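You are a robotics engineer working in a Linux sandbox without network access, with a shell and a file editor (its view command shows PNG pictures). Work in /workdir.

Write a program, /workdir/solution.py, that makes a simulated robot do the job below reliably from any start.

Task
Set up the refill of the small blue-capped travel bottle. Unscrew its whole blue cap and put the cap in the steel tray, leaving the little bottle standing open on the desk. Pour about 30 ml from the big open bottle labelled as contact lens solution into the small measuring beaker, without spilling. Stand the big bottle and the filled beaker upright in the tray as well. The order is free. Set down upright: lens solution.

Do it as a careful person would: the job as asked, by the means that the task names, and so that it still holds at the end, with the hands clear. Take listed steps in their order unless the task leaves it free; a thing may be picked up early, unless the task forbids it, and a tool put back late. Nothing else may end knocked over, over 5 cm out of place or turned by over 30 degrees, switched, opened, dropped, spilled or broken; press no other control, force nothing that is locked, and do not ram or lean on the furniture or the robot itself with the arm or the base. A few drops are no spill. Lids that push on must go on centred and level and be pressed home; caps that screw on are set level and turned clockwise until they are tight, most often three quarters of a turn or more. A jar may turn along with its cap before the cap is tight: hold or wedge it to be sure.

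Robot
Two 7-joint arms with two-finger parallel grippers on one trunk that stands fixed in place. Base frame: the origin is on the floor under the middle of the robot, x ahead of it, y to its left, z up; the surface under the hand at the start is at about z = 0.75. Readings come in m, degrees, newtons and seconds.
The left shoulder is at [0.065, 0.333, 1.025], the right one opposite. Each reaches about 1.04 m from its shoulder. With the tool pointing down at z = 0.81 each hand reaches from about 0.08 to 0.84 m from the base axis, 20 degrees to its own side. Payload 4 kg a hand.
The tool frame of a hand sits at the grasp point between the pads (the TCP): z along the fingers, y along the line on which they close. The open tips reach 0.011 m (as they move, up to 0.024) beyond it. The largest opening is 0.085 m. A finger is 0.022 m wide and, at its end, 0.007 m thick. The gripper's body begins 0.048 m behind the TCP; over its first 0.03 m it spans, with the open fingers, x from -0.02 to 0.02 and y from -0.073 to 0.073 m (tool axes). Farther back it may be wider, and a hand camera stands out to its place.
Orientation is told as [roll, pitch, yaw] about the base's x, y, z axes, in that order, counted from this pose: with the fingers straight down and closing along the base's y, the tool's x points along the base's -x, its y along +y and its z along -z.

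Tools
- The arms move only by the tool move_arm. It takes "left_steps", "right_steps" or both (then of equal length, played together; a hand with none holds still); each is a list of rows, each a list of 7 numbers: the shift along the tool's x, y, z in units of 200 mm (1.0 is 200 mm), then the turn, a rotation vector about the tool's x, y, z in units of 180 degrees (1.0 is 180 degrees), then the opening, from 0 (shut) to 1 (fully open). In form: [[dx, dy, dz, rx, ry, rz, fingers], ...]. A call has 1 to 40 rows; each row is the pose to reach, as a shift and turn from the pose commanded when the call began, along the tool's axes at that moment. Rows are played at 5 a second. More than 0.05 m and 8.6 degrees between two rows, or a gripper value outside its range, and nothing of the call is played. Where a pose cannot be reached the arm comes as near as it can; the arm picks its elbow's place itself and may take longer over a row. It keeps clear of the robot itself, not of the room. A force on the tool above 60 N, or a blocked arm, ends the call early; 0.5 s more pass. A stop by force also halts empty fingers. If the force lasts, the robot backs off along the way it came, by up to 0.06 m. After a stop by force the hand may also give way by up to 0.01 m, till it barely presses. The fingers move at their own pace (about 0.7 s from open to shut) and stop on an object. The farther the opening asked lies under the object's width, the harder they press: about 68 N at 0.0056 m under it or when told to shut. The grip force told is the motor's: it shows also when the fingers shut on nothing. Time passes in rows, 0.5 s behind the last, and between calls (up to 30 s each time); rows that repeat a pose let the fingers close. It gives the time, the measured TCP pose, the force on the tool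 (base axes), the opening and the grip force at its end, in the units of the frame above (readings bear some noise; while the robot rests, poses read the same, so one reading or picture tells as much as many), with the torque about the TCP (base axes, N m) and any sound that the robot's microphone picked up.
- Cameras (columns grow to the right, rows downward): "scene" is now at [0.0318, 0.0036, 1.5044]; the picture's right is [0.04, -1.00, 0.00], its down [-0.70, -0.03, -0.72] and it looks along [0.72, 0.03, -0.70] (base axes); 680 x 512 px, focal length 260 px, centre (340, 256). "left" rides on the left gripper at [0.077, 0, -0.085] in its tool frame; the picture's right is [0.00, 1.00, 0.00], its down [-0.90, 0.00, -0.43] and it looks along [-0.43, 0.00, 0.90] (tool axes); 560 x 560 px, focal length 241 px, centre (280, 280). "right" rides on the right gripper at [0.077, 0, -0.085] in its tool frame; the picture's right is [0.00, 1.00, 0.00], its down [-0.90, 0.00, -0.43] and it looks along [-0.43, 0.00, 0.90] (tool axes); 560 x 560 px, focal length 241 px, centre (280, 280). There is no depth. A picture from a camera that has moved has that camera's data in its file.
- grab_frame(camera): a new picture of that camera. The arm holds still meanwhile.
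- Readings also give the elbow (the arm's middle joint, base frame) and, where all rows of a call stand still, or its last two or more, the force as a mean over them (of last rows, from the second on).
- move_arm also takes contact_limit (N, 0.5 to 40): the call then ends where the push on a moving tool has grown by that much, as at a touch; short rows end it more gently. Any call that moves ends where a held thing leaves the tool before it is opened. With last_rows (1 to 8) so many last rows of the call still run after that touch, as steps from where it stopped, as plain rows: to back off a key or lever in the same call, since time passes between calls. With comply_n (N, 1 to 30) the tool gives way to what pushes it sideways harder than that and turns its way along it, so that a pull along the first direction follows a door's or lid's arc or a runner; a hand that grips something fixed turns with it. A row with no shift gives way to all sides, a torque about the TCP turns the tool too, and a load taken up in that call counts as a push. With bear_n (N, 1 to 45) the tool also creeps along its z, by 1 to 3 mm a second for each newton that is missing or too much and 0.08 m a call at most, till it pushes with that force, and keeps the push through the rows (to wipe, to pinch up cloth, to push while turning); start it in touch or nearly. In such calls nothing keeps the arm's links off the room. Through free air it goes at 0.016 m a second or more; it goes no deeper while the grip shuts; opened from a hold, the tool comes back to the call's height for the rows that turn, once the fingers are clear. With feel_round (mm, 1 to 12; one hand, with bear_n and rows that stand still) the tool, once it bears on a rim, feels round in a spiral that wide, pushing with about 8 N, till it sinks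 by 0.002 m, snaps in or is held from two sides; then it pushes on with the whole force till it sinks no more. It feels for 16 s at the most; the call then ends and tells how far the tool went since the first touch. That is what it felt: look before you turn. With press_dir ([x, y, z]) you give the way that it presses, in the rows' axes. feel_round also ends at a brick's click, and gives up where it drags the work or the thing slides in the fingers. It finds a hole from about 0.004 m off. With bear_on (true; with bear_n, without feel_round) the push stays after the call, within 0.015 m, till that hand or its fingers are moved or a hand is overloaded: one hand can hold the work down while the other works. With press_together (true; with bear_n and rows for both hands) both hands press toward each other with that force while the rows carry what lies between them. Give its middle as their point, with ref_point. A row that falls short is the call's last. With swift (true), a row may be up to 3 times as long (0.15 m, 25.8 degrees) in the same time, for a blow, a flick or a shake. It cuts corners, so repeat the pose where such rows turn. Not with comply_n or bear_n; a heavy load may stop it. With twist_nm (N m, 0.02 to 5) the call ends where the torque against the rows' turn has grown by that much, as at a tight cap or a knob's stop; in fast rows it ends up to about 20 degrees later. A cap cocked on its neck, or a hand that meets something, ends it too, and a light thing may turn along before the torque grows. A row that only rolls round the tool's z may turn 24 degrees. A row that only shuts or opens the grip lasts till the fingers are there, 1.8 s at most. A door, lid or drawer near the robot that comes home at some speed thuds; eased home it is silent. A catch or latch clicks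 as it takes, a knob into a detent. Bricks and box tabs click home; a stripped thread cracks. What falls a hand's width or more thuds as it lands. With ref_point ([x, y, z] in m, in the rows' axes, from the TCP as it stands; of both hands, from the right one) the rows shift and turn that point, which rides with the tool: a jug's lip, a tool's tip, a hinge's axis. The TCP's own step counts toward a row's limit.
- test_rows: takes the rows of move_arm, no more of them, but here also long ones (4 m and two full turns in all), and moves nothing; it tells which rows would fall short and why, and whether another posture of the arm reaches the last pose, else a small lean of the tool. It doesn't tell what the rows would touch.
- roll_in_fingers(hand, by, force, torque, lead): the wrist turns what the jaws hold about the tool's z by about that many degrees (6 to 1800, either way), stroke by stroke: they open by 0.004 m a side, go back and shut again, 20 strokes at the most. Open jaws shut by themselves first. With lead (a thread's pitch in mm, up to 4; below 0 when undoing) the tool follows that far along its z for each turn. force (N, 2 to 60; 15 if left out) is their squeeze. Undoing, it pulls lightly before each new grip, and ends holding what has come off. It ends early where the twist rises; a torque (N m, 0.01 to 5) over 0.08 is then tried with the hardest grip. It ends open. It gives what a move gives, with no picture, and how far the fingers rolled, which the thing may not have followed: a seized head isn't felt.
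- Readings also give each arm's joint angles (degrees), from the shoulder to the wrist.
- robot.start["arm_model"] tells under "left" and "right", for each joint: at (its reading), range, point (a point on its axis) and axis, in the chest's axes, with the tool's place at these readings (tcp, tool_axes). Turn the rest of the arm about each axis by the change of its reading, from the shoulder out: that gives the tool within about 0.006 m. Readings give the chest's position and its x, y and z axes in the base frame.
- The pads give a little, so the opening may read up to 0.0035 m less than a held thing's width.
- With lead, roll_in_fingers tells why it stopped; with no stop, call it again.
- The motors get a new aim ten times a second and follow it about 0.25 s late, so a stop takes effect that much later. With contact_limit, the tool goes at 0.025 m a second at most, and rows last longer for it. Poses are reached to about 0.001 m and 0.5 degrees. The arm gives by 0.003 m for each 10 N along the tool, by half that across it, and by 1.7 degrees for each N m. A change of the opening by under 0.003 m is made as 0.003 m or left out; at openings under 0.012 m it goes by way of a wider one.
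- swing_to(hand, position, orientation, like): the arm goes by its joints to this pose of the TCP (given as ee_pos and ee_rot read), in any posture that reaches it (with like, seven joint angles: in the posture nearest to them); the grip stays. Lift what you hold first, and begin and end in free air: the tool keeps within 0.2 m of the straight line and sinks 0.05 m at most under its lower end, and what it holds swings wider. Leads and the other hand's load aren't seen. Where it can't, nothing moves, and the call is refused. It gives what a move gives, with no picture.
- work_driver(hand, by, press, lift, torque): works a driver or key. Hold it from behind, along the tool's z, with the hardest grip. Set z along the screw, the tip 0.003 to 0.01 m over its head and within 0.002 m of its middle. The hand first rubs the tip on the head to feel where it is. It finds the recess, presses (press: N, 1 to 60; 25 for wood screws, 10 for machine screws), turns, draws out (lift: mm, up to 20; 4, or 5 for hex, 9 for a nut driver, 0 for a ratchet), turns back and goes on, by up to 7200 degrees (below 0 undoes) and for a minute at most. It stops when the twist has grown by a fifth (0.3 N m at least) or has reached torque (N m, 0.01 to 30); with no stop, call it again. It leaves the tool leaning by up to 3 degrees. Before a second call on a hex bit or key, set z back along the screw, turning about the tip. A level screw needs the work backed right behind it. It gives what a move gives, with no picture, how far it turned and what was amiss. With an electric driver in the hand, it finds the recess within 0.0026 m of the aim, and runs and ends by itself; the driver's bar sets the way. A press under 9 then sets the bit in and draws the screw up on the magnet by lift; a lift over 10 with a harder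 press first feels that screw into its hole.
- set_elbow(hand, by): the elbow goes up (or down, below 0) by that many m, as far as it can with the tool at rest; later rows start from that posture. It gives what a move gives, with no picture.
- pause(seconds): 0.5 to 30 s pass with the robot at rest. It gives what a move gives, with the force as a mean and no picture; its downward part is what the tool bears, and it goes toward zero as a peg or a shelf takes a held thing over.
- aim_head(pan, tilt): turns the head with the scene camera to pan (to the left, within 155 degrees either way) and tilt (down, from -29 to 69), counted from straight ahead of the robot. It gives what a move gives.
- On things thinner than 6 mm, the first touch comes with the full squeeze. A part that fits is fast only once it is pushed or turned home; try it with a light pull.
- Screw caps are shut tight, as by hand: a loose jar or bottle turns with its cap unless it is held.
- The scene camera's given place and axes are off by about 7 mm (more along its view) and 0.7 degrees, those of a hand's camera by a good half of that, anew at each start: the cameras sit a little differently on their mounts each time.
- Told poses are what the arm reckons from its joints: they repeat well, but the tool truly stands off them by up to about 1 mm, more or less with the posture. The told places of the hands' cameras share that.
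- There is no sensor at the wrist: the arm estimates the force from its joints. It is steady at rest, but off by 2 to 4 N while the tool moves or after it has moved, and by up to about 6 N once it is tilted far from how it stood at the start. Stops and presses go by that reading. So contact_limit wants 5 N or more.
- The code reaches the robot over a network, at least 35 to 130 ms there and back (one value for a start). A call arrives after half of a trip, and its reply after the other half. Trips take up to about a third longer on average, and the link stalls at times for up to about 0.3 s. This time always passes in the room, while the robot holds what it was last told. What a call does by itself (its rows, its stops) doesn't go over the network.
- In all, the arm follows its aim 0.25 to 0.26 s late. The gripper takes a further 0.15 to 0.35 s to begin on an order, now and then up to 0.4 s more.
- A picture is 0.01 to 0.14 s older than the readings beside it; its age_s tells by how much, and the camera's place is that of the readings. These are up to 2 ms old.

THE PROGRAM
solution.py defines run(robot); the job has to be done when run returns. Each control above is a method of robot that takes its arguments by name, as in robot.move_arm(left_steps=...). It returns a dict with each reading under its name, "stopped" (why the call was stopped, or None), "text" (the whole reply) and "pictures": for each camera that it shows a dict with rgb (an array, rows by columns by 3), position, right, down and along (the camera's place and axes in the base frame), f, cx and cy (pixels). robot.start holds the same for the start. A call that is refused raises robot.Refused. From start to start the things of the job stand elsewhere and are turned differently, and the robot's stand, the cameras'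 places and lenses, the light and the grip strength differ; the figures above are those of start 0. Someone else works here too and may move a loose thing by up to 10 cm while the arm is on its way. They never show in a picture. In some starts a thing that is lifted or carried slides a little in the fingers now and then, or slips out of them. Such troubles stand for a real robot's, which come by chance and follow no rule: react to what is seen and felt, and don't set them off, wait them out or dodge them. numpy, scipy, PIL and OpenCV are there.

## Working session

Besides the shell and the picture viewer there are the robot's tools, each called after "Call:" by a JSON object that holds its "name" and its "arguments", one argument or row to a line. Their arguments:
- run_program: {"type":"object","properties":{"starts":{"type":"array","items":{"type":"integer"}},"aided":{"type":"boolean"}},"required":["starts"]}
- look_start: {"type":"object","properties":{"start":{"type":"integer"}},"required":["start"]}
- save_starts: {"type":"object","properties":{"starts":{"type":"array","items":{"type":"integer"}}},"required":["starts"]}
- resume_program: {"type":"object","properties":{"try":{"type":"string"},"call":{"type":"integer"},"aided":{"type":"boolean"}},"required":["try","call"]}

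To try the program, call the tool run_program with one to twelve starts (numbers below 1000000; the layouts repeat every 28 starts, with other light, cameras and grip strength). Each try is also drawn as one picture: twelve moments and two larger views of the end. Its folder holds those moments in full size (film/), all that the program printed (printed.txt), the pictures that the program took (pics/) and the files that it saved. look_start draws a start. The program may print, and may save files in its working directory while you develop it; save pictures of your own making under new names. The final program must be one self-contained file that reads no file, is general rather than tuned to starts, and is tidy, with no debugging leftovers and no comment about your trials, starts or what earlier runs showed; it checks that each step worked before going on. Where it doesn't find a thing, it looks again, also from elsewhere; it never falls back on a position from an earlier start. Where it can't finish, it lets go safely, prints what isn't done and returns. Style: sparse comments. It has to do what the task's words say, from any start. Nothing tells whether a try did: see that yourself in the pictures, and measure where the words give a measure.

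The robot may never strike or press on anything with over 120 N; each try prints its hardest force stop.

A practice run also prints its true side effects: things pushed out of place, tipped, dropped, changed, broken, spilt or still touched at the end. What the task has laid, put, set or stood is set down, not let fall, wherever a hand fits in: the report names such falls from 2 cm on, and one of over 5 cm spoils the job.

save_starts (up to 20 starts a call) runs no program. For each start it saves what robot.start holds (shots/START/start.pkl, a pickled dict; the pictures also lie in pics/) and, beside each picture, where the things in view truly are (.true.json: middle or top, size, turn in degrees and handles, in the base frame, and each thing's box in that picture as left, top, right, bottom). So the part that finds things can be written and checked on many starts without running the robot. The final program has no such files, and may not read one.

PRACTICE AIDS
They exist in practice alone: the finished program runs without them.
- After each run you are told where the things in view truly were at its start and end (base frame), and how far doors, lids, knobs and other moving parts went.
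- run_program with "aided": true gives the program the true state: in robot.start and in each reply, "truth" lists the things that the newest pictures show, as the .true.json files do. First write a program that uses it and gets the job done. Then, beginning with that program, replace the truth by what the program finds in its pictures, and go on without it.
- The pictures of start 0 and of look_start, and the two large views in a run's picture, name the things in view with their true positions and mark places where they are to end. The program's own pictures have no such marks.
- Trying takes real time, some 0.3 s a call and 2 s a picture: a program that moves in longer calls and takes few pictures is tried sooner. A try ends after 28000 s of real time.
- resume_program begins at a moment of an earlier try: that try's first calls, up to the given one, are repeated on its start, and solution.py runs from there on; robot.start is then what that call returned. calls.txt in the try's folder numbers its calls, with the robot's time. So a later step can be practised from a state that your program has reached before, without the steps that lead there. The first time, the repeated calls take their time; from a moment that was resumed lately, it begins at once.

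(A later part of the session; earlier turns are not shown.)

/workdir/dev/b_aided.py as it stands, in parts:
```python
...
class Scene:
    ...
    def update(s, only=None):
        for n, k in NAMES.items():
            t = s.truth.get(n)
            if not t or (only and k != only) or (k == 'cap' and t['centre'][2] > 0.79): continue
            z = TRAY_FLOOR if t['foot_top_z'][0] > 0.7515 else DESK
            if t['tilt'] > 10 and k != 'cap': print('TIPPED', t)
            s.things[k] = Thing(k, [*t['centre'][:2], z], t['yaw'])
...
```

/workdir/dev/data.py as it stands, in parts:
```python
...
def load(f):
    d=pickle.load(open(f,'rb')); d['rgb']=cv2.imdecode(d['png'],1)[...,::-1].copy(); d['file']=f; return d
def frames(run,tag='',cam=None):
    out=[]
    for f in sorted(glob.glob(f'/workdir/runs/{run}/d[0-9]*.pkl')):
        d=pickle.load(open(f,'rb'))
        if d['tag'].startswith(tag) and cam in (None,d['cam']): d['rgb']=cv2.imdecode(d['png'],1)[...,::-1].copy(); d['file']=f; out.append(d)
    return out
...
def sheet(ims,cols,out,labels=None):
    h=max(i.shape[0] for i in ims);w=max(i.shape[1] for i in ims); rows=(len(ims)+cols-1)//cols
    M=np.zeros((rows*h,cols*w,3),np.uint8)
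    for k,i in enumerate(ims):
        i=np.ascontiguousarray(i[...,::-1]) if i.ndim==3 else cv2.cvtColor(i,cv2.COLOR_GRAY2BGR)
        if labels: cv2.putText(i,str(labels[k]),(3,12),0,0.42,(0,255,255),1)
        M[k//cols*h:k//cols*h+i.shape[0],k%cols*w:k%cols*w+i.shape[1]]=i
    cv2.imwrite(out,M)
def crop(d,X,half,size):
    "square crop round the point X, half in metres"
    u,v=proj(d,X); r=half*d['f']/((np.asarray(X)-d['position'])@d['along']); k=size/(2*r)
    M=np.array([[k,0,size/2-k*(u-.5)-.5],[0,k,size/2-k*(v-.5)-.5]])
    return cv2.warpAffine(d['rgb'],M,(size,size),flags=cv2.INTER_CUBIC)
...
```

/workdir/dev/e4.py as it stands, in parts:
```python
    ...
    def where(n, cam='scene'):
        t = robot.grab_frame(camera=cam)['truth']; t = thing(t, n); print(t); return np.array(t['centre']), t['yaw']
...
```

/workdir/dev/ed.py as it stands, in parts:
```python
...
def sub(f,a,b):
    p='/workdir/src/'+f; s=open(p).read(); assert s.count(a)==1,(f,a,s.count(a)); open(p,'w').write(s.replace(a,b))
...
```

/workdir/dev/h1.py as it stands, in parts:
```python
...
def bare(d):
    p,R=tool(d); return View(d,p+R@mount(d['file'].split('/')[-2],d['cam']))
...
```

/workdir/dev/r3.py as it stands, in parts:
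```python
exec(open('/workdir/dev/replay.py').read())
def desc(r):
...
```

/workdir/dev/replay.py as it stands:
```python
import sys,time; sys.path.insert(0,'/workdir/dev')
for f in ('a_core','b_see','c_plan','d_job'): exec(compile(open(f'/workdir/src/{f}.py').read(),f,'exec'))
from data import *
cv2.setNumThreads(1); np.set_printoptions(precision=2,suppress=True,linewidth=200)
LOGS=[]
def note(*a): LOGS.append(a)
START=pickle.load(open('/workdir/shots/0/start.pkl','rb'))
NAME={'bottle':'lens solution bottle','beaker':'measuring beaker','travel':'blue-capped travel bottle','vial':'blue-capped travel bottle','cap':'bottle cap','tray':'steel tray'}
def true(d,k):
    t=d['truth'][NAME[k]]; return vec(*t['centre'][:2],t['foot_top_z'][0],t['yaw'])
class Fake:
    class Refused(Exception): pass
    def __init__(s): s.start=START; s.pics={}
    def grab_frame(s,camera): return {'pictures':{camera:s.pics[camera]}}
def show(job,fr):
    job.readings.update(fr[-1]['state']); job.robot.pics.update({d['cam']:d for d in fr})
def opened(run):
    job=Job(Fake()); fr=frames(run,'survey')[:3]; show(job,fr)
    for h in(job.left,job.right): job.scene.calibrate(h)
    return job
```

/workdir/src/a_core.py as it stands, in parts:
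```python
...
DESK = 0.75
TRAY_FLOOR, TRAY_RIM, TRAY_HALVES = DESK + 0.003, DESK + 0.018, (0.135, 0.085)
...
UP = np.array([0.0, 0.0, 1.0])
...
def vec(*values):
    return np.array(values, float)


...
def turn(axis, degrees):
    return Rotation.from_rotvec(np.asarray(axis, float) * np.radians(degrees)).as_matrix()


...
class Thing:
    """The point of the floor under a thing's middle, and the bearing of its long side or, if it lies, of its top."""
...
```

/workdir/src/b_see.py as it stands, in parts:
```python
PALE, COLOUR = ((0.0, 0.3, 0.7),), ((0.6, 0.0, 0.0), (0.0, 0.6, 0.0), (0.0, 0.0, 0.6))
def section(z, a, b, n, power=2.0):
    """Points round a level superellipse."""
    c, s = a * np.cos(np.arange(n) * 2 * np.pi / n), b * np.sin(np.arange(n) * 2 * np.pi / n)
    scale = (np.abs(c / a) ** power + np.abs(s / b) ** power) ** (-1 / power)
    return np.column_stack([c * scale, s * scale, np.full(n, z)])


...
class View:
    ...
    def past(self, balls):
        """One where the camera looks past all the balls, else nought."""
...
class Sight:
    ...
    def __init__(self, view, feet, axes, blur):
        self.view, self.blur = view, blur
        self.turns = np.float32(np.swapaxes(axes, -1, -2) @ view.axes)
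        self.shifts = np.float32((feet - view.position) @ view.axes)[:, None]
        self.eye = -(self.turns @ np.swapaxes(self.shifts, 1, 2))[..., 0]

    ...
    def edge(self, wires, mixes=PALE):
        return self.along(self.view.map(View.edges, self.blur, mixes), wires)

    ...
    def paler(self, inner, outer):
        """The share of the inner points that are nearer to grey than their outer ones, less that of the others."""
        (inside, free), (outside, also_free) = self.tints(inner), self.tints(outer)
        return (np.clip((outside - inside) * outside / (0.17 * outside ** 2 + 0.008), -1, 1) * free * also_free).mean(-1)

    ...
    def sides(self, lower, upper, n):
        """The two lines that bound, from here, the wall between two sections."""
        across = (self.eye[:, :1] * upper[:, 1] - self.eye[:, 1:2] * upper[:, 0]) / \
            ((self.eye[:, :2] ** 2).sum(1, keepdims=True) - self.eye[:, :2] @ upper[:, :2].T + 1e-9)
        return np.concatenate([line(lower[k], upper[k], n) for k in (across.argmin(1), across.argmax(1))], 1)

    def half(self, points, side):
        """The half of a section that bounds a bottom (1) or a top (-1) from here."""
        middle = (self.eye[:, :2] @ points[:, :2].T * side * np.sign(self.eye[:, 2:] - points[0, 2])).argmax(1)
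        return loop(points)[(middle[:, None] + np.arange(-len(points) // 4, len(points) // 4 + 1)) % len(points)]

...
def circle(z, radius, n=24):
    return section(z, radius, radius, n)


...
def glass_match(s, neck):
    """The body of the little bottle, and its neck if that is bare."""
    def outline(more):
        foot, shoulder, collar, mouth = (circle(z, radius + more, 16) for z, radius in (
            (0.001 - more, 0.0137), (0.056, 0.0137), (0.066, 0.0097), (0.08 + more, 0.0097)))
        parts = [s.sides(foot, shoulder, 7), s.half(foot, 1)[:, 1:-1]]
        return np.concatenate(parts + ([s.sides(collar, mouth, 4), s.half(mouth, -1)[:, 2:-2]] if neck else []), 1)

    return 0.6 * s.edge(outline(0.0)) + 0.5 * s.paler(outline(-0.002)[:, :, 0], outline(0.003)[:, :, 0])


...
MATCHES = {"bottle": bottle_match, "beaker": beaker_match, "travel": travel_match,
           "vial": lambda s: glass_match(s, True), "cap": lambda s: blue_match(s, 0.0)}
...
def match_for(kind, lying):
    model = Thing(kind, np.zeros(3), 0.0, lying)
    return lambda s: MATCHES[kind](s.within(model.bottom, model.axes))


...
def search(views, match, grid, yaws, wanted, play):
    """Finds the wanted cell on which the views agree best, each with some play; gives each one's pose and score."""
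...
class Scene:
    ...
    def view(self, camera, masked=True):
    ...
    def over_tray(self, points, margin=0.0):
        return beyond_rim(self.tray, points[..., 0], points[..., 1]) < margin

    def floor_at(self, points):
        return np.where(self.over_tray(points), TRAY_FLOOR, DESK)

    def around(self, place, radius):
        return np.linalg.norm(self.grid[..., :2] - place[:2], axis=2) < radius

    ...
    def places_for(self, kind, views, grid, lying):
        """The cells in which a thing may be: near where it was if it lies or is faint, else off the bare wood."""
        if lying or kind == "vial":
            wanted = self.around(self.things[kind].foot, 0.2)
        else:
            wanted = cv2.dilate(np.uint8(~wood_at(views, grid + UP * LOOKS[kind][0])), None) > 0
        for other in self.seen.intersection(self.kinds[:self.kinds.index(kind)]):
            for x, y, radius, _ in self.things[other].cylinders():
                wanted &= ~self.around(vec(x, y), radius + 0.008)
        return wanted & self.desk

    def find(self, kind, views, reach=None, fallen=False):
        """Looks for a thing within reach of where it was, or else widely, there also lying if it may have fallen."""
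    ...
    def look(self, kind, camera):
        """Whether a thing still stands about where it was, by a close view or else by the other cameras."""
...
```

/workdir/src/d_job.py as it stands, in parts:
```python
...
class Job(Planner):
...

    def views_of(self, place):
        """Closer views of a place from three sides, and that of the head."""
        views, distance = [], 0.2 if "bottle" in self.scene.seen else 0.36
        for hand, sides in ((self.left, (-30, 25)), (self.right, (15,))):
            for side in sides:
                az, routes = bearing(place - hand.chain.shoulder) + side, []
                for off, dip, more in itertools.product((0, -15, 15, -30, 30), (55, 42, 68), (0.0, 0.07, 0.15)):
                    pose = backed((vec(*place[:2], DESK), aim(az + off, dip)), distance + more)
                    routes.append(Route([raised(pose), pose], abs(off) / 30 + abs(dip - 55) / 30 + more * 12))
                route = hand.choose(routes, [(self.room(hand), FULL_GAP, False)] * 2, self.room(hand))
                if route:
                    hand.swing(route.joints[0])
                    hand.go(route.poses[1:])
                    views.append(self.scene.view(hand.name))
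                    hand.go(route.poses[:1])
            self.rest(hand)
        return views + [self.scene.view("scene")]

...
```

```bash
cd /workdir; for s in 56 57 58 59 61 63; do echo "=== $s"; grep -E "LAY|RESULT|RAISE|AFTER|NOPLAN|TROUBLE|look vial|find vial" runs/017_start$s/log.txt | sed -E 's/\{.name.*.centre.: (\[[^]]*\]).*.tilt.: ([0-9.]*).*\}/\1 tilt \2/' | cut -c1-190; done
```

```text
=== 56
LAY travel [0.455 0.088 0.753] 203.496
RESULT travel True True [-0.004 -0.001] 0.734 [0.46, 0.09, 0.768] tilt 90
RAISE left 3.586 0.028 204.23 22 [0.69  0.111 0.75 ] False
AFTER [0.689, 0.112, 0.79] tilt 0 [0.688 0.113 0.75 ] False
[50 l 369s]   look vial [-0.001  0.001  0.   ] 0.996
find vial 0.008 False [0.692 0.115 0.75  0.   ] [0.885 0.876 0.936] 0.91
LAY vial [0.75 0.17 0.75] 102.162
[54 l 391s]   look vial [-0.     0.001  0.   ] 1.009
[55 l 392s]   look vial [-0.003  0.001  0.   ] 1.014
[63 l 418s]   look vial [-0.007 -0.008  0.   ] 0.862
find vial 0.008 False [0.747 0.125 0.75  0.   ] [0.227 0.338 0.172] 0.282
[67 l 439s] [68 l 450s] [69 r 467s] [70 s 473s] find vial None False [0.835 0.313 0.75  0.   ] [0.471 0.248 0.31  0.437] 0.454
find vial None True [  0.744   0.17    0.75  101.283] [1.11  1.126 1.035 0.96 ] 1.118
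RESULT vial True True [0.001 0.001] -0.879 [0.743, 0.169, 0.764] tilt 90
RAISE left 1.459 0.025 101.283 32 [0.689 0.112 0.75 ] False
[71 l 516s]   look vial [ 0.    -0.005  0.   ] 1.12
[72 l 517s]   look vial [ 0.    -0.002  0.   ] 1.071
[80 l 543s]   look vial [-0.001 -0.001  0.   ] 0.999
find vial 0.008 False [0.692 0.114 0.75  0.   ] [1.038 0.869 0.969] 1.004
AFTER [0.689, 0.112, 0.79] tilt 0 [0.688 0.111 0.75 ] False
LAY vial [0.699 0.103 0.75 ] 133.304
[84 l 569s]   look vial [ 0.001 -0.     0.   ] 0.989
[85 l 570s]   look vial [-0.001  0.     0.   ] 1.002
[94 l 598s]   look vial [ 0.002 -0.001  0.   ] 0.978
find vial 0.008 False [0.702 0.101 0.75  0.   ] [0.804 0.238 0.278] 0.541
[98 l 618s] [99 l 630s] [100 r 646s] [101 s 654s] find vial None False [0.697 0.106 0.75  0.   ] [0.864 0.276 0.666 0.221] 0.765
find vial None True [  0.701   0.104   0.75  134.874] [1.202 1.131 1.101 1.048] 1.166
RESULT vial True True [ 0.002 -0.   ] 1.57 [0.699, 0.104, 0.764] tilt 91
RAISE left 1.349 0.025 134.874 32 [0.689 0.112 0.75 ] False
[102 l 696s]   look vial [-0.001 -0.003  0.   ] 1.129
[103 l 697s]   look vial [ 0.003 -0.003  0.   ] 1.093
[112 l 727s]   look vial [-0.002  0.     0.   ] 0.948
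find vial 0.008 False [0.692 0.113 0.75  0.   ] [0.966 0.841 0.984] 0.975
AFTER [0.688, 0.112, 0.79] tilt 0 [0.687 0.112 0.75 ] False
LAY beaker [0.707 0.153 0.75 ] 106.884
find vial 0.008 False [0.689 0.11  0.75  0.   ] [0.913 0.728 0.818] 0.866
RESULT beaker True True [ 0.002 -0.002] -3.042 [0.714, 0.156, 0.773] tilt 86
RAISE left 4.973 0.009 103.842 45 [0.786 0.154 0.75 ] False
find vial 0.008 False [0.688 0.111 0.75  0.   ] [0.921 0.879 0.847] 0.9
AFTER [0.786, 0.157, 0.781] tilt 0 [0.786 0.156 0.75 ] False
=== 57
LAY travel [0.535 0.083 0.753] 26.844
RESULT travel True True [0.004 0.002] -0.862 [0.53, 0.079, 0.768] tilt 90
RAISE left 4.997 0.025 47.982 22 [0.742 0.06  0.75 ] False
AFTER [0.741, 0.062, 0.79] tilt 0 [0.742 0.063 0.75 ] False
[49 l 372s]   look vial [-0.002  0.     0.   ] 1.075
find vial 0.008 False [0.738 0.062 0.75  0.   ] [0.927 0.701 0.936] 0.931
LAY vial [0.776 0.109 0.75 ] 117.002
[53 l 395s]   look vial [ 0.001 -0.     0.   ] 1.038
[54 l 397s]   look vial [-0.001  0.     0.   ] 0.985
[63 l 424s]   look vial [-0.001  0.001  0.   ] 0.753
find vial 0.008 False [0.771 0.118 0.75  0.   ] [0.47  0.291 0.128] 0.381
[67 l 446s] [68 l 457s] [69 r 472s] [70 s 479s] find vial None False [0.768 0.109 0.75  0.   ] [0.821 0.372 0.307 0.172] 0.597
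find vial None True [  0.774   0.11    0.75  117.231] [1.171 1.13  0.984 0.961] 1.151
RESULT vial True True [-0.001  0.   ] 0.228 [0.775, 0.11, 0.764] tilt 90
RAISE left 1.341 0.025 117.231 32 [0.74  0.063 0.75 ] False
[71 l 523s]   look vial [ 0.002 -0.001  0.   ] 1.106
[72 l 524s]   look vial [-0.005 -0.011  0.   ] 0.447
[73 r 524s] [74 s 524s] find vial 0.008 True [ 0.785  0.118  0.75  88.184] [0.412 0.318] 0.365
TROUBLE the vial is not where it was
find vial 0.008 True [  0.782   0.121   0.75  275.958] [0.285 0.365 0.333] 0.349
[78 l 548s] [79 l 558s] [80 r 574s] [81 s 581s] find vial None False [0.841 0.048 0.75  0.   ] [0.34  0.741 0.596 0.553] 0.669
find vial None True [  0.866   0.047   0.75  169.371] [1.06  0.977 0.899 0.748] 1.019
AFTER [0.866, 0.046, 0.764] tilt 90 [0.866 0.047 0.75 ] True
NOPLAN
=== 58
LAY travel [0.741 0.158 0.75 ] 192.03
RESULT travel True True [-0.003 -0.003] 0.526 [0.748, 0.16, 0.764] tilt 90
RAISE left 1.16 0.025 192.556 22 [0.745 0.157 0.75 ] False
AFTER [0.746, 0.159, 0.79] tilt 0 [0.747 0.157 0.75 ] False
[52 l 370s]   look vial [ 0.003 -0.001  0.   ] 0.981
find vial 0.008 False [0.75  0.156 0.75  0.   ] [1.017 0.345 0.926] 0.971
LAY vial [0.636 0.09  0.75 ] 164.951
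[56 l 392s]   look vial [-0.001 -0.     0.   ] 1.014
[57 l 394s]   look vial [-0.     0.001  0.   ] 1.02
[66 l 421s]   look vial [ 0.001 -0.     0.   ] 1.071
find vial 0.008 False [0.666 0.042 0.75  0.   ] [0.405 0.451 0.07 ] 0.428
[70 l 442s] [71 l 454s] [72 r 469s] [73 s 475s] find vial None False [0.633 0.091 0.75  0.   ] [0.504 0.486 0.255 0.615] 0.56
find vial None True [  0.638   0.09    0.75  165.331] [1.1   1.087 0.995 1.136] 1.118
RESULT vial True True [ 0.001 -0.002] 0.379 [0.637, 0.092, 0.764] tilt 90
RAISE left 1.823 0.02 165.331 22 [0.747 0.157 0.75 ] False
[74 l 514s]   look vial [-0.003  0.001  0.   ] 1.145
[75 l 515s]   look vial [ 0.001 -0.001  0.   ] 1.11
[84 l 542s]   look vial [ 0.002 -0.002  0.   ] 1.015
find vial 0.008 False [0.748 0.155 0.75  0.   ] [0.988 0.28  0.97 ] 0.979
AFTER [0.748, 0.157, 0.79] tilt 0 [0.749 0.155 0.75 ] False
=== 59
LAY travel [0.877 0.143 0.75 ] 122.81
RESULT travel True True [-0.003  0.003] -0.439 [0.858, 0.125, 0.764] tilt 90
RAISE left 1.389 0.025 122.371 45 [0.855 0.128 0.75 ] False
TROUBLE the left hand did not get there (stopped in row 4 (left hand): the held thing left the tool; the commanded pose is now the measured one)
AFTER [0.87, 0.106, 0.764] tilt 90 [0.868 0.109 0.75 ] True
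RAISE left 2.048 0.024 119.622 45 [0.868 0.109 0.75 ] False
AFTER [0.867, 0.112, 0.79] tilt 0 [0.864 0.112 0.75 ] False
[62 l 500s]   look vial [-0.003  0.001  0.   ] 1.119
find vial 0.008 False [0.867 0.111 0.75  0.   ] [1.053 0.87  1.   ] 1.026
LAY vial [0.727 0.056 0.75 ] 191.374
[66 l 525s]   look vial [-0.006  0.001  0.   ] 1.064
[67 l 526s]   look vial [0.001 0.001 0.   ] 1.064
[75 l 554s]   look vial [ 0.005 -0.013  0.   ] 1.015
find vial 0.008 False [0.735 0.041 0.75  0.   ] [0.227 0.332 0.622] 0.477
[79 l 573s] [80 l 584s] [81 r 600s] [82 s 605s] find vial None False [0.736 0.039 0.75  0.   ] [0.274 0.778 0.514 0.611] 0.694
find vial None True [  0.733   0.041   0.75  190.193] [1.123 1.133 1.106 0.984] 1.128
RESULT vial True True [-0.    -0.001] -1.181 [0.733, 0.042, 0.764] tilt 90
RAISE left 2.877 0.018 190.193 22 [0.863 0.112 0.75 ] False
[83 l 644s]   look vial [-0.002  0.002  0.   ] 1.084
[84 l 646s]   look vial [ 0.001 -0.001  0.   ] 1.072
[93 l 677s]   look vial [-0.002 -0.001  0.   ] 1.142
find vial 0.008 False [0.866 0.111 0.75  0.   ] [1.038 0.863 0.993] 1.016
AFTER [0.863, 0.113, 0.79] tilt 0 [0.861 0.111 0.75 ] False
LAY vial [0.711 0.182 0.75 ] 188.415
[97 l 704s]   look vial [-0.001  0.     0.   ] 1.047
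[98 l 706s]   look vial [0.    0.001 0.   ] 1.065
[106 l 733s]   look vial [0.002 0.002 0.   ] 1.07
find vial 0.008 False [0.736 0.183 0.75  0.   ] [0.252 0.182 0.519] 0.385
[110 l 751s] [111 l 762s] [112 r 777s] [113 s 784s] find vial None False [0.699 0.179 0.75  0.   ] [0.351 0.759 0.259 0.899] 0.829
find vial None True [  0.713   0.183   0.75  187.721] [1.123 1.082 1.029 1.125] 1.124
RESULT vial True True [-0.    -0.001] -0.694 [0.713, 0.184, 0.764] tilt 90
RAISE left 1.328 0.025 187.721 22 [0.863 0.112 0.75 ] False
[114 l 823s]   look vial [-0.002  0.001  0.   ] 1.134
[115 l 824s]   look vial [ 0.002 -0.001  0.   ] 1.089
[123 l 852s]   look vial [-0.001 -0.001  0.   ] 1.111
find vial 0.008 False [0.868 0.111 0.75  0.   ] [1.028 0.839 1.   ] 1.014
AFTER [0.865, 0.113, 0.79] tilt 0 [0.868 0.111 0.75 ] False
LAY beaker [0.521 0.046 0.753] 194.881
TROUBLE the left hand did not get there (stopped in row 4 (left hand): the held thing left the tool; the commanded pose is now the measured one)
find vial 0.008 False [0.868 0.11  0.75  0.   ] [1.037 0.913 0.983] 1.01
=== 61
LAY travel [ 0.475 -0.139  0.753] 138.283
RESULT travel True True [-0.002  0.004] 0.054 [0.467, -0.154, 0.768] tilt 90
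RAISE left 4.037 0.028 138.336 22 [0.689 0.023 0.75 ] False
AFTER [0.689, 0.023, 0.79] tilt 0 [0.688 0.025 0.75 ] False
[53 l 383s]   look vial [-0.     0.001  0.   ] 0.909
find vial 0.008 False [0.693 0.026 0.75  0.   ] [0.805 0.748 0.814] 0.81
LAY vial [0.644 0.06  0.75 ] 109.522
[57 l 406s]   look vial [-0.005 -0.001  0.   ] 0.891
[58 l 407s]   look vial [-0.002  0.001  0.   ] 1.001
[66 l 433s]   look vial [ 0.004 -0.004  0.   ] 0.841
find vial 0.008 False [0.667 0.029 0.75  0.   ] [0.236 0.267 0.192] 0.252
[70 l 454s] [71 l 465s] [72 r 484s] [73 s 493s] find vial None False [0.647 0.062 0.75  0.   ] [0.929 0.437 0.699 0.25 ] 0.814
find vial None True [  0.65    0.06    0.75  109.101] [1.162 1.138 0.974 0.999] 1.15
RESULT vial True True [0.002 0.   ] -0.42 [0.648, 0.06, 0.764] tilt 90
RAISE left 1.294 0.025 109.101 22 [0.688 0.024 0.75 ] False
[74 l 536s]   look vial [-0.001 -0.003  0.   ] 1.085
[75 l 538s]   look vial [-0.     0.001  0.   ] 1.056
[83 l 564s]   look vial [-0.001  0.001  0.   ] 0.97
find vial 0.008 False [0.693 0.025 0.75  0.   ] [0.801 0.754 0.895] 0.848
AFTER [0.688, 0.025, 0.79] tilt 0 [0.693 0.025 0.75 ] False
LAY vial [ 0.464 -0.051  0.753] 182.383
[87 l 596s]   look vial [-0.006  0.     0.   ] 0.989
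[88 l 598s]   look vial [ 0.001 -0.     0.   ] 0.985
[97 l 626s]   look vial [-0.008  0.014  0.   ] 0.388
[98 r 626s] [99 s 626s] find vial 0.008 True [  0.471  -0.057   0.753 178.787] [0.283 0.   ] 0.141
find vial 0.008 False [ 0.421 -0.051  0.753  0.   ] [0.301 0.388 0.302] 0.345
[103 l 647s] [104 l 656s] [105 r 673s] [106 s 682s] find vial None False [0.406 0.007 0.753 0.   ] [0.443 0.333 0.478 0.467] 0.473
find vial None True [  0.549  -0.016   0.753 272.428] [0.634 0.582 0.63  0.663] 0.648
RESULT vial True True [0.085 0.048] 90.045 [0.464, -0.064, 0.768] tilt 90
RAISE left 1.091 0.028 182.383 22 [0.688 0.024 0.75 ] False
[107 l 721s]   look vial [0.004 0.001 0.   ] 0.452
[108 r 721s] [109 s 721s] find vial 0.008 True [ 0.467 -0.057  0.753 -5.558] [0.308 0.263] 0.286
TROUBLE the vial is not where it was
find vial 0.008 True [  0.467  -0.062   0.753 181.865] [0.404 0.298 0.555] 0.48
[113 l 742s] [114 l 753s] [115 r 772s] [116 s 781s] find vial None False [ 0.383 -0.124  0.75   0.   ] [0.397 0.462 0.484 0.111] 0.473
find vial None True [  0.548  -0.005   0.753 276.011] [0.559 0.567 0.514 0.63 ] 0.599
AFTER [0.464, -0.064, 0.768] tilt 90 [ 0.464 -0.064  0.753] True
LAY beaker [ 0.809 -0.134  0.75 ] 126.27
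find vial 0.008 True [  0.467  -0.062   0.753 182.714] [0.416 0.338 0.603] 0.51
find vial None False [0.408 0.01  0.753 0.   ] [0.    0.    0.162 0.432] 0.297
find vial None True [ 0.548 -0.188  0.753 89.235] [0.253 0.032 0.54  0.667] 0.603
[134 l 932s] [135 l 943s] [136 r 963s] [137 s 972s] find vial None False [ 0.412 -0.166  0.753  0.   ] [0.412 0.49  0.42  0.177] 0.455
find vial None True [ 0.372 -0.153  0.75  88.435] [0.547 0.543 0.483 0.599] 0.573
RESULT beaker True True [ 0.003 -0.002] -0.692 [0.806, -0.136, 0.773] tilt 86
RAISE left 7.64 0.004 147.577 45 [ 0.809 -0.138  0.75 ] False
TROUBLE the beaker has slid in the fingers
find vial 0.008 True [  0.468  -0.062   0.753 180.981] [0.399 0.385 0.62 ] 0.51
find vial None False [ 0.622 -0.107  0.75   0.   ] [ 0.16   0.308  0.42  -0.04 ] 0.364
find vial None True [ 0.548 -0.187  0.753 84.939] [0.596 0.194 0.019 0.674] 0.635
AFTER [0.815, -0.133, 0.773] tilt 86 [ 0.819 -0.135  0.75 ] True
RAISE left 5.186 0.007 142.132 45 [ 0.819 -0.135  0.75 ] False
find vial 0.008 True [ 0.549 -0.186  0.753 85.063] [0.64  0.561 0.676] 0.658
AFTER [0.82, -0.136, 0.781] tilt 0 [ 0.82  -0.135  0.75 ] False
=== 63
LAY travel [0.729 0.084 0.75 ] 230.865
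RESULT travel True True [-0.003 -0.002] -0.151 [0.732, 0.088, 0.764] tilt 90
RAISE right 1.726 0.025 230.715 22 [0.729 0.086 0.75 ] False
AFTER [0.729, 0.086, 0.79] tilt 0 [0.727 0.086 0.75 ] False
[53 l 401s]   look vial [-0.002 -0.     0.   ] 1.009
find vial 0.008 False [0.726 0.088 0.75  0.   ] [0.989 0.603 0.939] 0.964
LAY vial [0.479 0.102 0.753] 42.242
[57 l 432s]   look vial [-0.  0.  0.] 1.046
[58 l 433s]   look vial [ 0.001 -0.     0.   ] 0.987
[66 l 455s]   look vial [-0.001 -0.002  0.   ] 0.509
[67 r 455s] [68 s 455s] find vial 0.008 True [ 0.479  0.107  0.753 43.422] [0.312 0.574] 0.443
find vial 0.008 False [0.441 0.05  0.753 0.   ] [0.138 0.09  0.013] 0.114
[72 l 477s] [73 l 488s] [74 r 506s] [75 s 514s] find vial None False [ 0.407 -0.062  0.753  0.   ] [0.442 0.556 0.644 0.318] 0.6
find vial None True [ 0.547 -0.046  0.752 85.851] [0.612 0.616 0.637 0.731] 0.684
RESULT vial True True [ 0.067 -0.148] 43.609 [0.48, 0.102, 0.768] tilt 90
RAISE left 1.614 0.028 42.242 22 [0.728 0.086 0.75 ] False
[76 l 557s]   look vial [-0.001 -0.001  0.   ] 0.493
[77 r 557s] [78 s 557s] find vial 0.008 True [ 0.479  0.107  0.753 44.349] [0.311 0.571] 0.441
TROUBLE the vial is not where it was
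find vial 0.008 True [ 0.486  0.114  0.753 45.703] [0.161 0.271 0.409] 0.34
[82 l 579s] [83 l 590s] [84 r 606s] [85 s 613s] find vial None False [ 0.404 -0.058  0.753  0.   ] [0.268 0.431 0.449 0.341] 0.44
find vial None True [  0.547   0.117   0.752 273.864] [0.613 0.551 0.589 0.784] 0.698
AFTER [0.48, 0.102, 0.768] tilt 90 [0.547 0.117 0.752] True
RAISE right 1.174 0.026 273.864 22 [0.728 0.086 0.75 ] False
[86 r 657s]   look vial [0.002 0.001 0.   ] 0.528
[87 l 657s] [88 s 657s] find vial 0.008 True [ 0.547  0.117  0.753 91.198] [0.487 0.717] 0.602
[89 r 659s]   look vial [-0.001 -0.002  0.   ] 0.516
[90 l 659s] [91 s 659s] find vial 0.008 True [ 0.548  0.133  0.751 95.446] [0.483 0.581] 0.532
TROUBLE the vial is not where it was
find vial 0.008 True [  0.547   0.117   0.752 274.061] [0.505 0.587 0.752] 0.67
[95 l 682s] [96 l 693s] [97 r 708s] [98 s 714s] find vial None False [0.655 0.202 0.75  0.   ] [0.295 0.274 0.341 0.329] 0.335
find vial None True [ 0.546  0.116  0.753 89.874] [0.467 0.487 0.424 0.713] 0.6
AFTER [0.418, 0.023, 0.768] tilt 90 [0.547 0.117 0.752] True
LAY beaker [0.657 0.124 0.75 ] 192.243
find vial 0.008 True [  0.546   0.115   0.752 274.428] [0.527 0.584 0.751] 0.668
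find vial None False [0.631 0.107 0.75  0.   ] [0.446 0.285 0.62  0.6  ] 0.61
find vial None True [ 0.549 -0.044  0.753 87.704] [0.533 0.522 0.451 0.727] 0.63
RESULT beaker True True [0.001 0.002] 1.171 [0.659, 0.121, 0.773] tilt 86
RAISE right 3.408 0.011 193.414 22 [0.66  0.123 0.75 ] False
find vial 0.008 True [ 0.547 -0.05   0.752 86.74 ] [0.614 0.608 0.745] 0.68
AFTER [0.661, 0.123, 0.781] tilt 0 [0.659 0.123 0.75 ] False
```

```bash
cd /workdir; cat > dev/s1.py <<'E'
from data import *
ims=[];lab=[]
for run,ns in (('017_start57',(70,71,72,73)),('017_start61',(97,103,104,105)),('017_start63',(66,72,73,74))):
    for n in ns:
        d=load(f'/workdir/runs/{run}/d{n:03d}.pkl'); t=d['truth']['blue-capped travel bottle']
        ims.append(crop(d,t['centre'],0.09,330)); lab.append(f"{run[-2:]} {n} {np.round(t['centre'],3)}")
        if run[-2:]=='57': print(n,t['centre'],d['state']['left_ee_pos'],d['state']['left_ee_rot'],d['state']['left_finger_gap'])
sheet(ims,4,'/workdir/v/a.png',lab)
E
cd dev; python3 s1.py
```

```text
70 [0.775, 0.11, 0.764] [0.4702, 0.3283, 1.163] [-0.5, 50.4, 154.4] 0.0851
71 [0.775, 0.11, 0.764] [0.7472, 0.1628, 0.8797] [-0.2, -32.2, -62.7] 0.0601
72 [0.846, 0.06, 0.764] [0.7626, 0.1344, 0.8287] [-0.1, -31.9, -62.7] 0.0601
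73 [0.866, 0.046, 0.764] [0.7626, 0.1344, 0.8287] [-0.1, -31.9, -62.7] 0.0601
```

View /workdir/v/a.png

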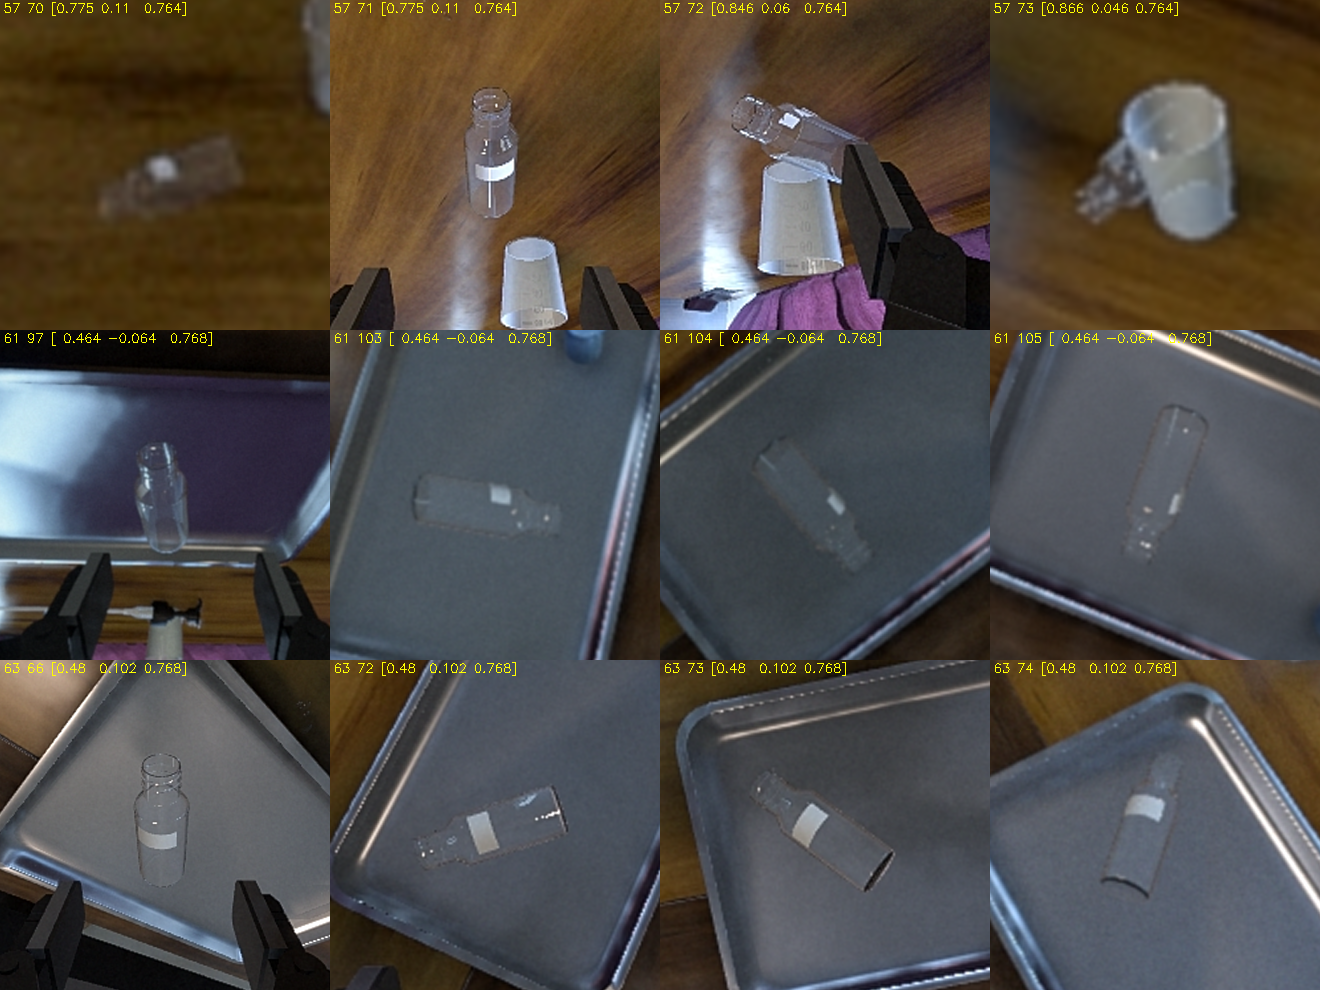

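```bash
cd /workdir/dev; cat ed.py; cat v5.py; python3 - <<'E'
from ed import *
sub(B,"""        self.view, self.blur = view, blur
        self.turns""","""        self.view, self.blur, self.on_steel = view, blur, feet[:, 2] > (DESK + TRAY_FLOOR) / 2
        self.turns""")
sub(B,'''    """The body of the little bottle, and its neck if that is bare."""''','''    """The body of the little bottle, and its neck if that is bare. On steel only the outline shows."""''')
sub(B,"""    return 0.6 * s.edge(outline(0.0)) + 0.5 * s.paler(outline(-0.002)[:, :, 0], outline(0.003)[:, :, 0])
""","""    edge = s.edge(outline(0.0))
    return 0.6 * edge + 0.5 * np.where(s.on_steel, edge, s.paler(outline(-0.002)[:, :, 0], outline(0.003)[:, :, 0]))
""")
sub(B,"""            wanted = self.around(self.things[kind].foot, 0.2)
""","""            wanted = self.around(self.things[kind].foot, 0.2) & (self.over_tray(grid, -0.028) | ~self.over_tray(grid, 0.022))
""")
E
cat > v8.py <<'E'
exec(open('/workdir/dev/replay.py').read())
def mkview(job,d):
    job.readings.update(d['state']); job.robot.pics[d['cam']]=d; job.scene.mounts=d['mounts']; job.scene.head_shift=d['head']; job.scene.tray=d['tray']
    return job.scene.view(d['cam'])
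for run in sys.argv[1:]:
    job=Job(Fake()); fr=frames(run,'views_of')
    for k in range(0,len(fr)-3,4):
        g=fr[k:k+4]; d=g[-1]
        if 'vial' not in d['things']: continue
        S=job.scene; S.things.clear(); S.things.update({k:Thing(k,*v) for k,v in d['things'].items()}); S.kinds=['bottle','beaker','vial','cap']; S.seen={'bottle'}
        V=[mkview(job,x) for x in g]; t=d['truth'][NAME['vial']]
        LOGS.clear(); ok=S.find('vial',V,fallen=True)
        print(run,d['file'][-7:-4],t['centre'],t['tilt'],ok,S.things['vial'].lying,(S.things['vial'].foot[:2]-t['centre'][:2])*1000,*[(l[3],l[5]) for l in LOGS],flush=True)
    for d in frames(run,'look'):
        if 'vial' not in d['things'] or d['cam']=='scene': continue
        t=d['truth'][NAME['vial']]; th=Thing('vial',*d['things']['vial'])
        if th.foot[2]<0.7515 or np.linalg.norm(d['state'][d['cam']+'_ee_pos'][:2]-th.foot[:2])>0.14: continue
        S.things['vial']=th; mkview(job,d); LOGS.clear()
        try: S.look('vial',d['cam'])
        except KeyError: pass
        print('   look',d['file'][-7:-4],(th.foot[:2]-t['centre'][:2])*1000,LOGS[0][2]*1000,LOGS[0][3])
E
python3 v8.py 017_start61 & python3 v8.py 017_start63; wait
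```

```text
A,B,C,D='a_core.py','b_see.py','c_plan.py','d_job.py'
def sub(f,a,b):
    p='/workdir/src/'+f; s=open(p).read(); assert s.count(a)==1,(f,a,s.count(a)); open(p,'w').write(s.replace(a,b))
def cut(f,a,z,b):
    p='/workdir/src/'+f; s=open(p).read(); assert s.count(a)==1,(f,a); i=s.index(a); j=s.index(z,i) if z else len(s); open(p,'w').write(s[:i]+b+s[j:])
from replay import *
from v4 import mk
for f in sorted(glob.glob('/workdir/runs/'+sys.argv[1]+'/lay*.pkl')):
    L=pickle.load(open(f,'rb')); dr=os.path.dirname(f); kind=L['kind']; T=L['truth']
    if len(sys.argv)>2 and kind!=sys.argv[2]: continue
    fr=[]; n=L['n']-1
    while True:
        d=load(f'{dr}/d{n:03d}.pkl'); n-=1
        if 'survey' not in d['tag']: break
        fr.insert(0,d)
    for name,g in (('far',fr[:3]),('near',fr[3:7])):
        if not g: continue
        job=mk(g[:1]); views=[]
        for d in g: show(job,[d]); views.append(job.scene.view(d['cam']))
        job.scene.seen=set(job.things)-{kind}; t=time.time(); ok=job.scene.find(kind,views,fallen=True); th=job.things[kind]
        print(dr[-2:],kind,name,'tray' if job.scene.over_tray(vec(*T['centre'])) else 'desk',ok,th.lying,(th.foot[:2]-T['centre'][:2])*1000,'%.0f'%wrap(th.yaw-L['yaw']),'up',LOGS[-2][5],'ly',LOGS[-1][5],'%.0fs'%(time.time()-t),flush=True)
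017_start63 075 [0.48, 0.102, 0.768] 90 True False [ -67.78 -148.55] (False, array([0.52, 0.58, 0.77, 0.69])) (True, array([0.48, 0.58, 0.35, 0.45]))
017_start61 073 [0.648, 0.06, 0.764] 90 True True [2.12 0.09] (False, array([0.7 , 0.68, 0.45, 0.71])) (True, array([1.16, 1.14, 0.97, 1.  ]))
017_start63 085 [0.48, 0.102, 0.768] 90 True True [169.94  82.7 ] (False, array([0.57, 0.5 , 0.63, 0.61])) (True, array([0.68, 0.6 , 0.59, 0.67]))
017_start61 106 [0.464, -0.064, 0.768] 90 False False [-40.5    1.09] (False, array([0.42, 0.47, 0.26, 0.72])) (True, array([0.5 , 0.49, 0.56, 0.53]))
017_start63 098 [0.418, 0.023, 0.768] 90 True True [227.7  169.41] (False, array([0.48, 0.54, 0.56, 0.6 ])) (True, array([0.48, 0.64, 0.63, 0.74]))
017_start61 116 [0.464, -0.064, 0.768] 90 True True [ 3.39 -0.13] (False, array([0.18, 0.53, 0.53, 0.51])) (True, array([0.59, 0.52, 0.71, 0.66]))
017_start63 115 [0.418, 0.023, 0.768] 90 True True [248.55  93.81] (False, array([0.58, 0.49, 0.62, 0.78])) (True, array([0.62, 0.74, 0.76, 0.81]))
017_start61 133 [0.464, -0.064, 0.768] 90 False True [0. 0.] (False, array([0.  , 0.  , 0.12, 0.69])) (True, array([0.17, 0.  , 0.41, 0.38]))
   look 066 [-1.02  0.23] [-1.   -2.25  0.  ] 0.8589836359024048
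   look 076 [0. 0.] [ 0.75 -1.25  0.  ] 0.8629412651062012
   look 086 [66.97 15.5 ] [-8.25  1.25  0.  ] 0.5288715958595276
   look 089 [97.08 55.58] [-2.25  0.75  0.  ] 0.4665544331073761
   look 099 [128.84  94.09] [-13.75 -15.75   0.  ] 0.4633637070655823
   look 100 [128.84  94.09] [-3.25 -1.75  0.  ] 0.27038294076919556
   look 108 [128.84  94.09] [-4.25  5.75  0.  ] 0.41841769218444824
   look 126 [130.94 -67.03] [-18.75 -18.75   0.  ] 0.0
017_start61 137 [0.464, -0.064, 0.768] 90 True True [2.99 1.1 ] (False, array([0.4 , 0.58, 0.43, 0.61])) (True, array([0.56, 0.45, 0.71, 0.7 ]))
017_start61 156 [0.464, -0.064, 0.768] 90 False True [0. 0.] (False, array([ 0.16,  0.31,  0.42, -0.04])) (True, array([0.31, 0.37, 0.33, 0.45]))
   look 097 [-0.04 12.88] [  7.75 -13.75   0.  ] 0.6735059022903442
   look 107 [0. 0.] [6.75 0.   0.  ] 0.6429411768913269
```

```bash
cd /workdir/dev; cat > v9.py <<'E'
exec(open('/workdir/dev/replay.py').read())
def mkview(job,d):
    job.readings.update(d['state']); job.robot.pics[d['cam']]=d; job.scene.mounts=d['mounts']; job.scene.head_shift=d['head']; job.scene.tray=d['tray']
    return job.scene.view(d['cam'])
def outline(s,more):
    foot, shoulder, collar, mouth = (circle(z, radius + more, 16) for z, radius in ((0.001 - more, 0.0137), (0.056, 0.0137), (0.066, 0.0097), (0.08 + more, 0.0097)))
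    return np.concatenate([s.sides(foot, shoulder, 7), s.half(foot, 1)[:, 1:-1],s.sides(collar, mouth, 4), s.half(mouth, -1)[:, 2:-2]], 1)
G=lambda g:tuple(tuple(g*x for x in m) for m in COLOUR)
VAR={'pale':PALE,'c2':G(2),'c4':G(4),'grey3':((1.,1.,1.),)}
for run,ns in (('017_start61',(103,113,134)),('017_start63',(72,82,95))):
  for n in ns:
    job=Job(Fake()); g=[load(f'/workdir/runs/{run}/d{k:03d}.pkl') for k in range(n,n+4)]; S=job.scene
    V=[mkview(job,x) for x in g]; t=g[-1]['truth'][NAME['vial']]
    rim=section(0,*np.add(TRAY_HALVES,-0.003),160,14.)@turn(UP,S.tray[1]).T+vec(*S.tray[0],DESK+0.012)
    for v in V: v.free=v.free*v.past(np.column_stack([rim,np.full(160,0.013)]))
    grid=np.dstack([S.grid[...,:2],S.floor_at(S.grid)]); near=S.around(vec(*t['centre']),0.03)
    for name,mix in VAR.items():
        MATCHES['vial']=lambda s:1.1*s.edge(outline(s,0),mix)
        out=[]
        for lying,w in ((True,S.around(vec(*t['centre']),0.008)),(True,S.over_tray(grid,-.01)&~near),(False,S.over_tray(grid,-.01)&~near)):
            p,m=search(V,match_for('vial',lying),grid,np.arange(0,360,15.) if lying else [0.],w,0.01); out.append(m)
        print(run[-2:],n,'%6s'%name,*out,flush=True)
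E
timeout 570 python3 v9.py
```

```text
61 103   pale [0.47 0.51 0.63 0.62] [0.42 0.4  0.41 0.38] [0.31 0.37 0.28 0.37]
61 103     c2 [0.58 0.66 0.75 0.7 ] [0.44 0.45 0.45 0.4 ] [0.4  0.48 0.73 0.31]
61 103     c4 [0.64 0.73 0.81 0.71] [0.47 0.51 0.49 0.37] [0.43 0.51 0.81 0.31]
61 103  grey3 [0.62 0.71 0.77 0.71] [0.46 0.49 0.47 0.41] [0.37 0.49 0.79 0.27]
61 113   pale [0.59 0.52 0.71 0.66] [0.41 0.33 0.34 0.46] [0.31 0.34 0.33 0.41]
61 113     c2 [0.7  0.64 0.77 0.72] [0.3  0.38 0.39 0.49] [0.37 0.4  0.37 0.42]
61 113     c4 [0.74 0.68 0.8  0.74] [0.41 0.56 0.45 0.41] [0.4  0.41 0.38 0.43]
61 113  grey3 [0.73 0.67 0.76 0.74] [0.38 0.52 0.45 0.41] [0.37 0.37 0.35 0.42]
61 134   pale [0.56 0.45 0.71 0.7 ] [0.33 0.34 0.36 0.5 ] [0.29 0.33 0.32 0.42]
61 134     c2 [0.69 0.57 0.78 0.78] [0.38 0.36 0.37 0.55] [0.38 0.33 0.37 0.4 ]
61 134     c4 [0.75 0.57 0.82 0.79] [0.42 0.36 0.39 0.59] [0.41 0.34 0.37 0.4 ]
61 134  grey3 [0.73 0.6  0.8  0.79] [0.41 0.36 0.38 0.59] [0.39 0.33 0.34 0.39]
63 72   pale [0.56 0.66 0.52 0.46] [0.38 0.37 0.32 0.51] [0.22 0.37 0.8  0.53]
63 72     c2 [0.68 0.78 0.53 0.51] [0.43 0.38 0.33 0.55] [0.35 0.38 0.82 0.54]
63 72     c4 [0.7  0.8  0.64 0.53] [0.44 0.38 0.34 0.56] [0.39 0.38 0.83 0.55]
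63 72  grey3 [0.65 0.79 0.56 0.53] [0.43 0.38 0.34 0.56] [0.41 0.36 0.83 0.54]
63 82   pale [0.61 0.68 0.67 0.48] [0.57 0.46 0.58 0.18] [0.27 0.28 0.52 0.55]
63 82     c2 [0.66 0.79 0.74 0.54] [0.6  0.47 0.63 0.22] [0.41 0.29 0.56 0.56]
63 82     c4 [0.68 0.82 0.78 0.55] [0.62 0.49 0.67 0.24] [0.46 0.3  0.57 0.57]
63 82  grey3 [0.67 0.81 0.77 0.56] [0.61 0.46 0.66 0.24] [0.43 0.35 0.57 0.56]
63 95   pale [0.51 0.2  0.57 0.47] [0.18 0.32 0.47 0.47] [0.29 0.23 0.33 0.53]
63 95     c2 [0.55 0.21 0.62 0.5 ] [0.37 0.37 0.73 0.26] [0.4  0.26 0.35 0.54]
63 95     c4 [0.56 0.23 0.64 0.51] [0.46 0.46 0.77 0.32] [0.43 0.33 0.36 0.55]
63 95  grey3 [0.56 0.22 0.63 0.51] [0.43 0.44 0.77 0.29] [0.39 0.32 0.34 0.54]
```

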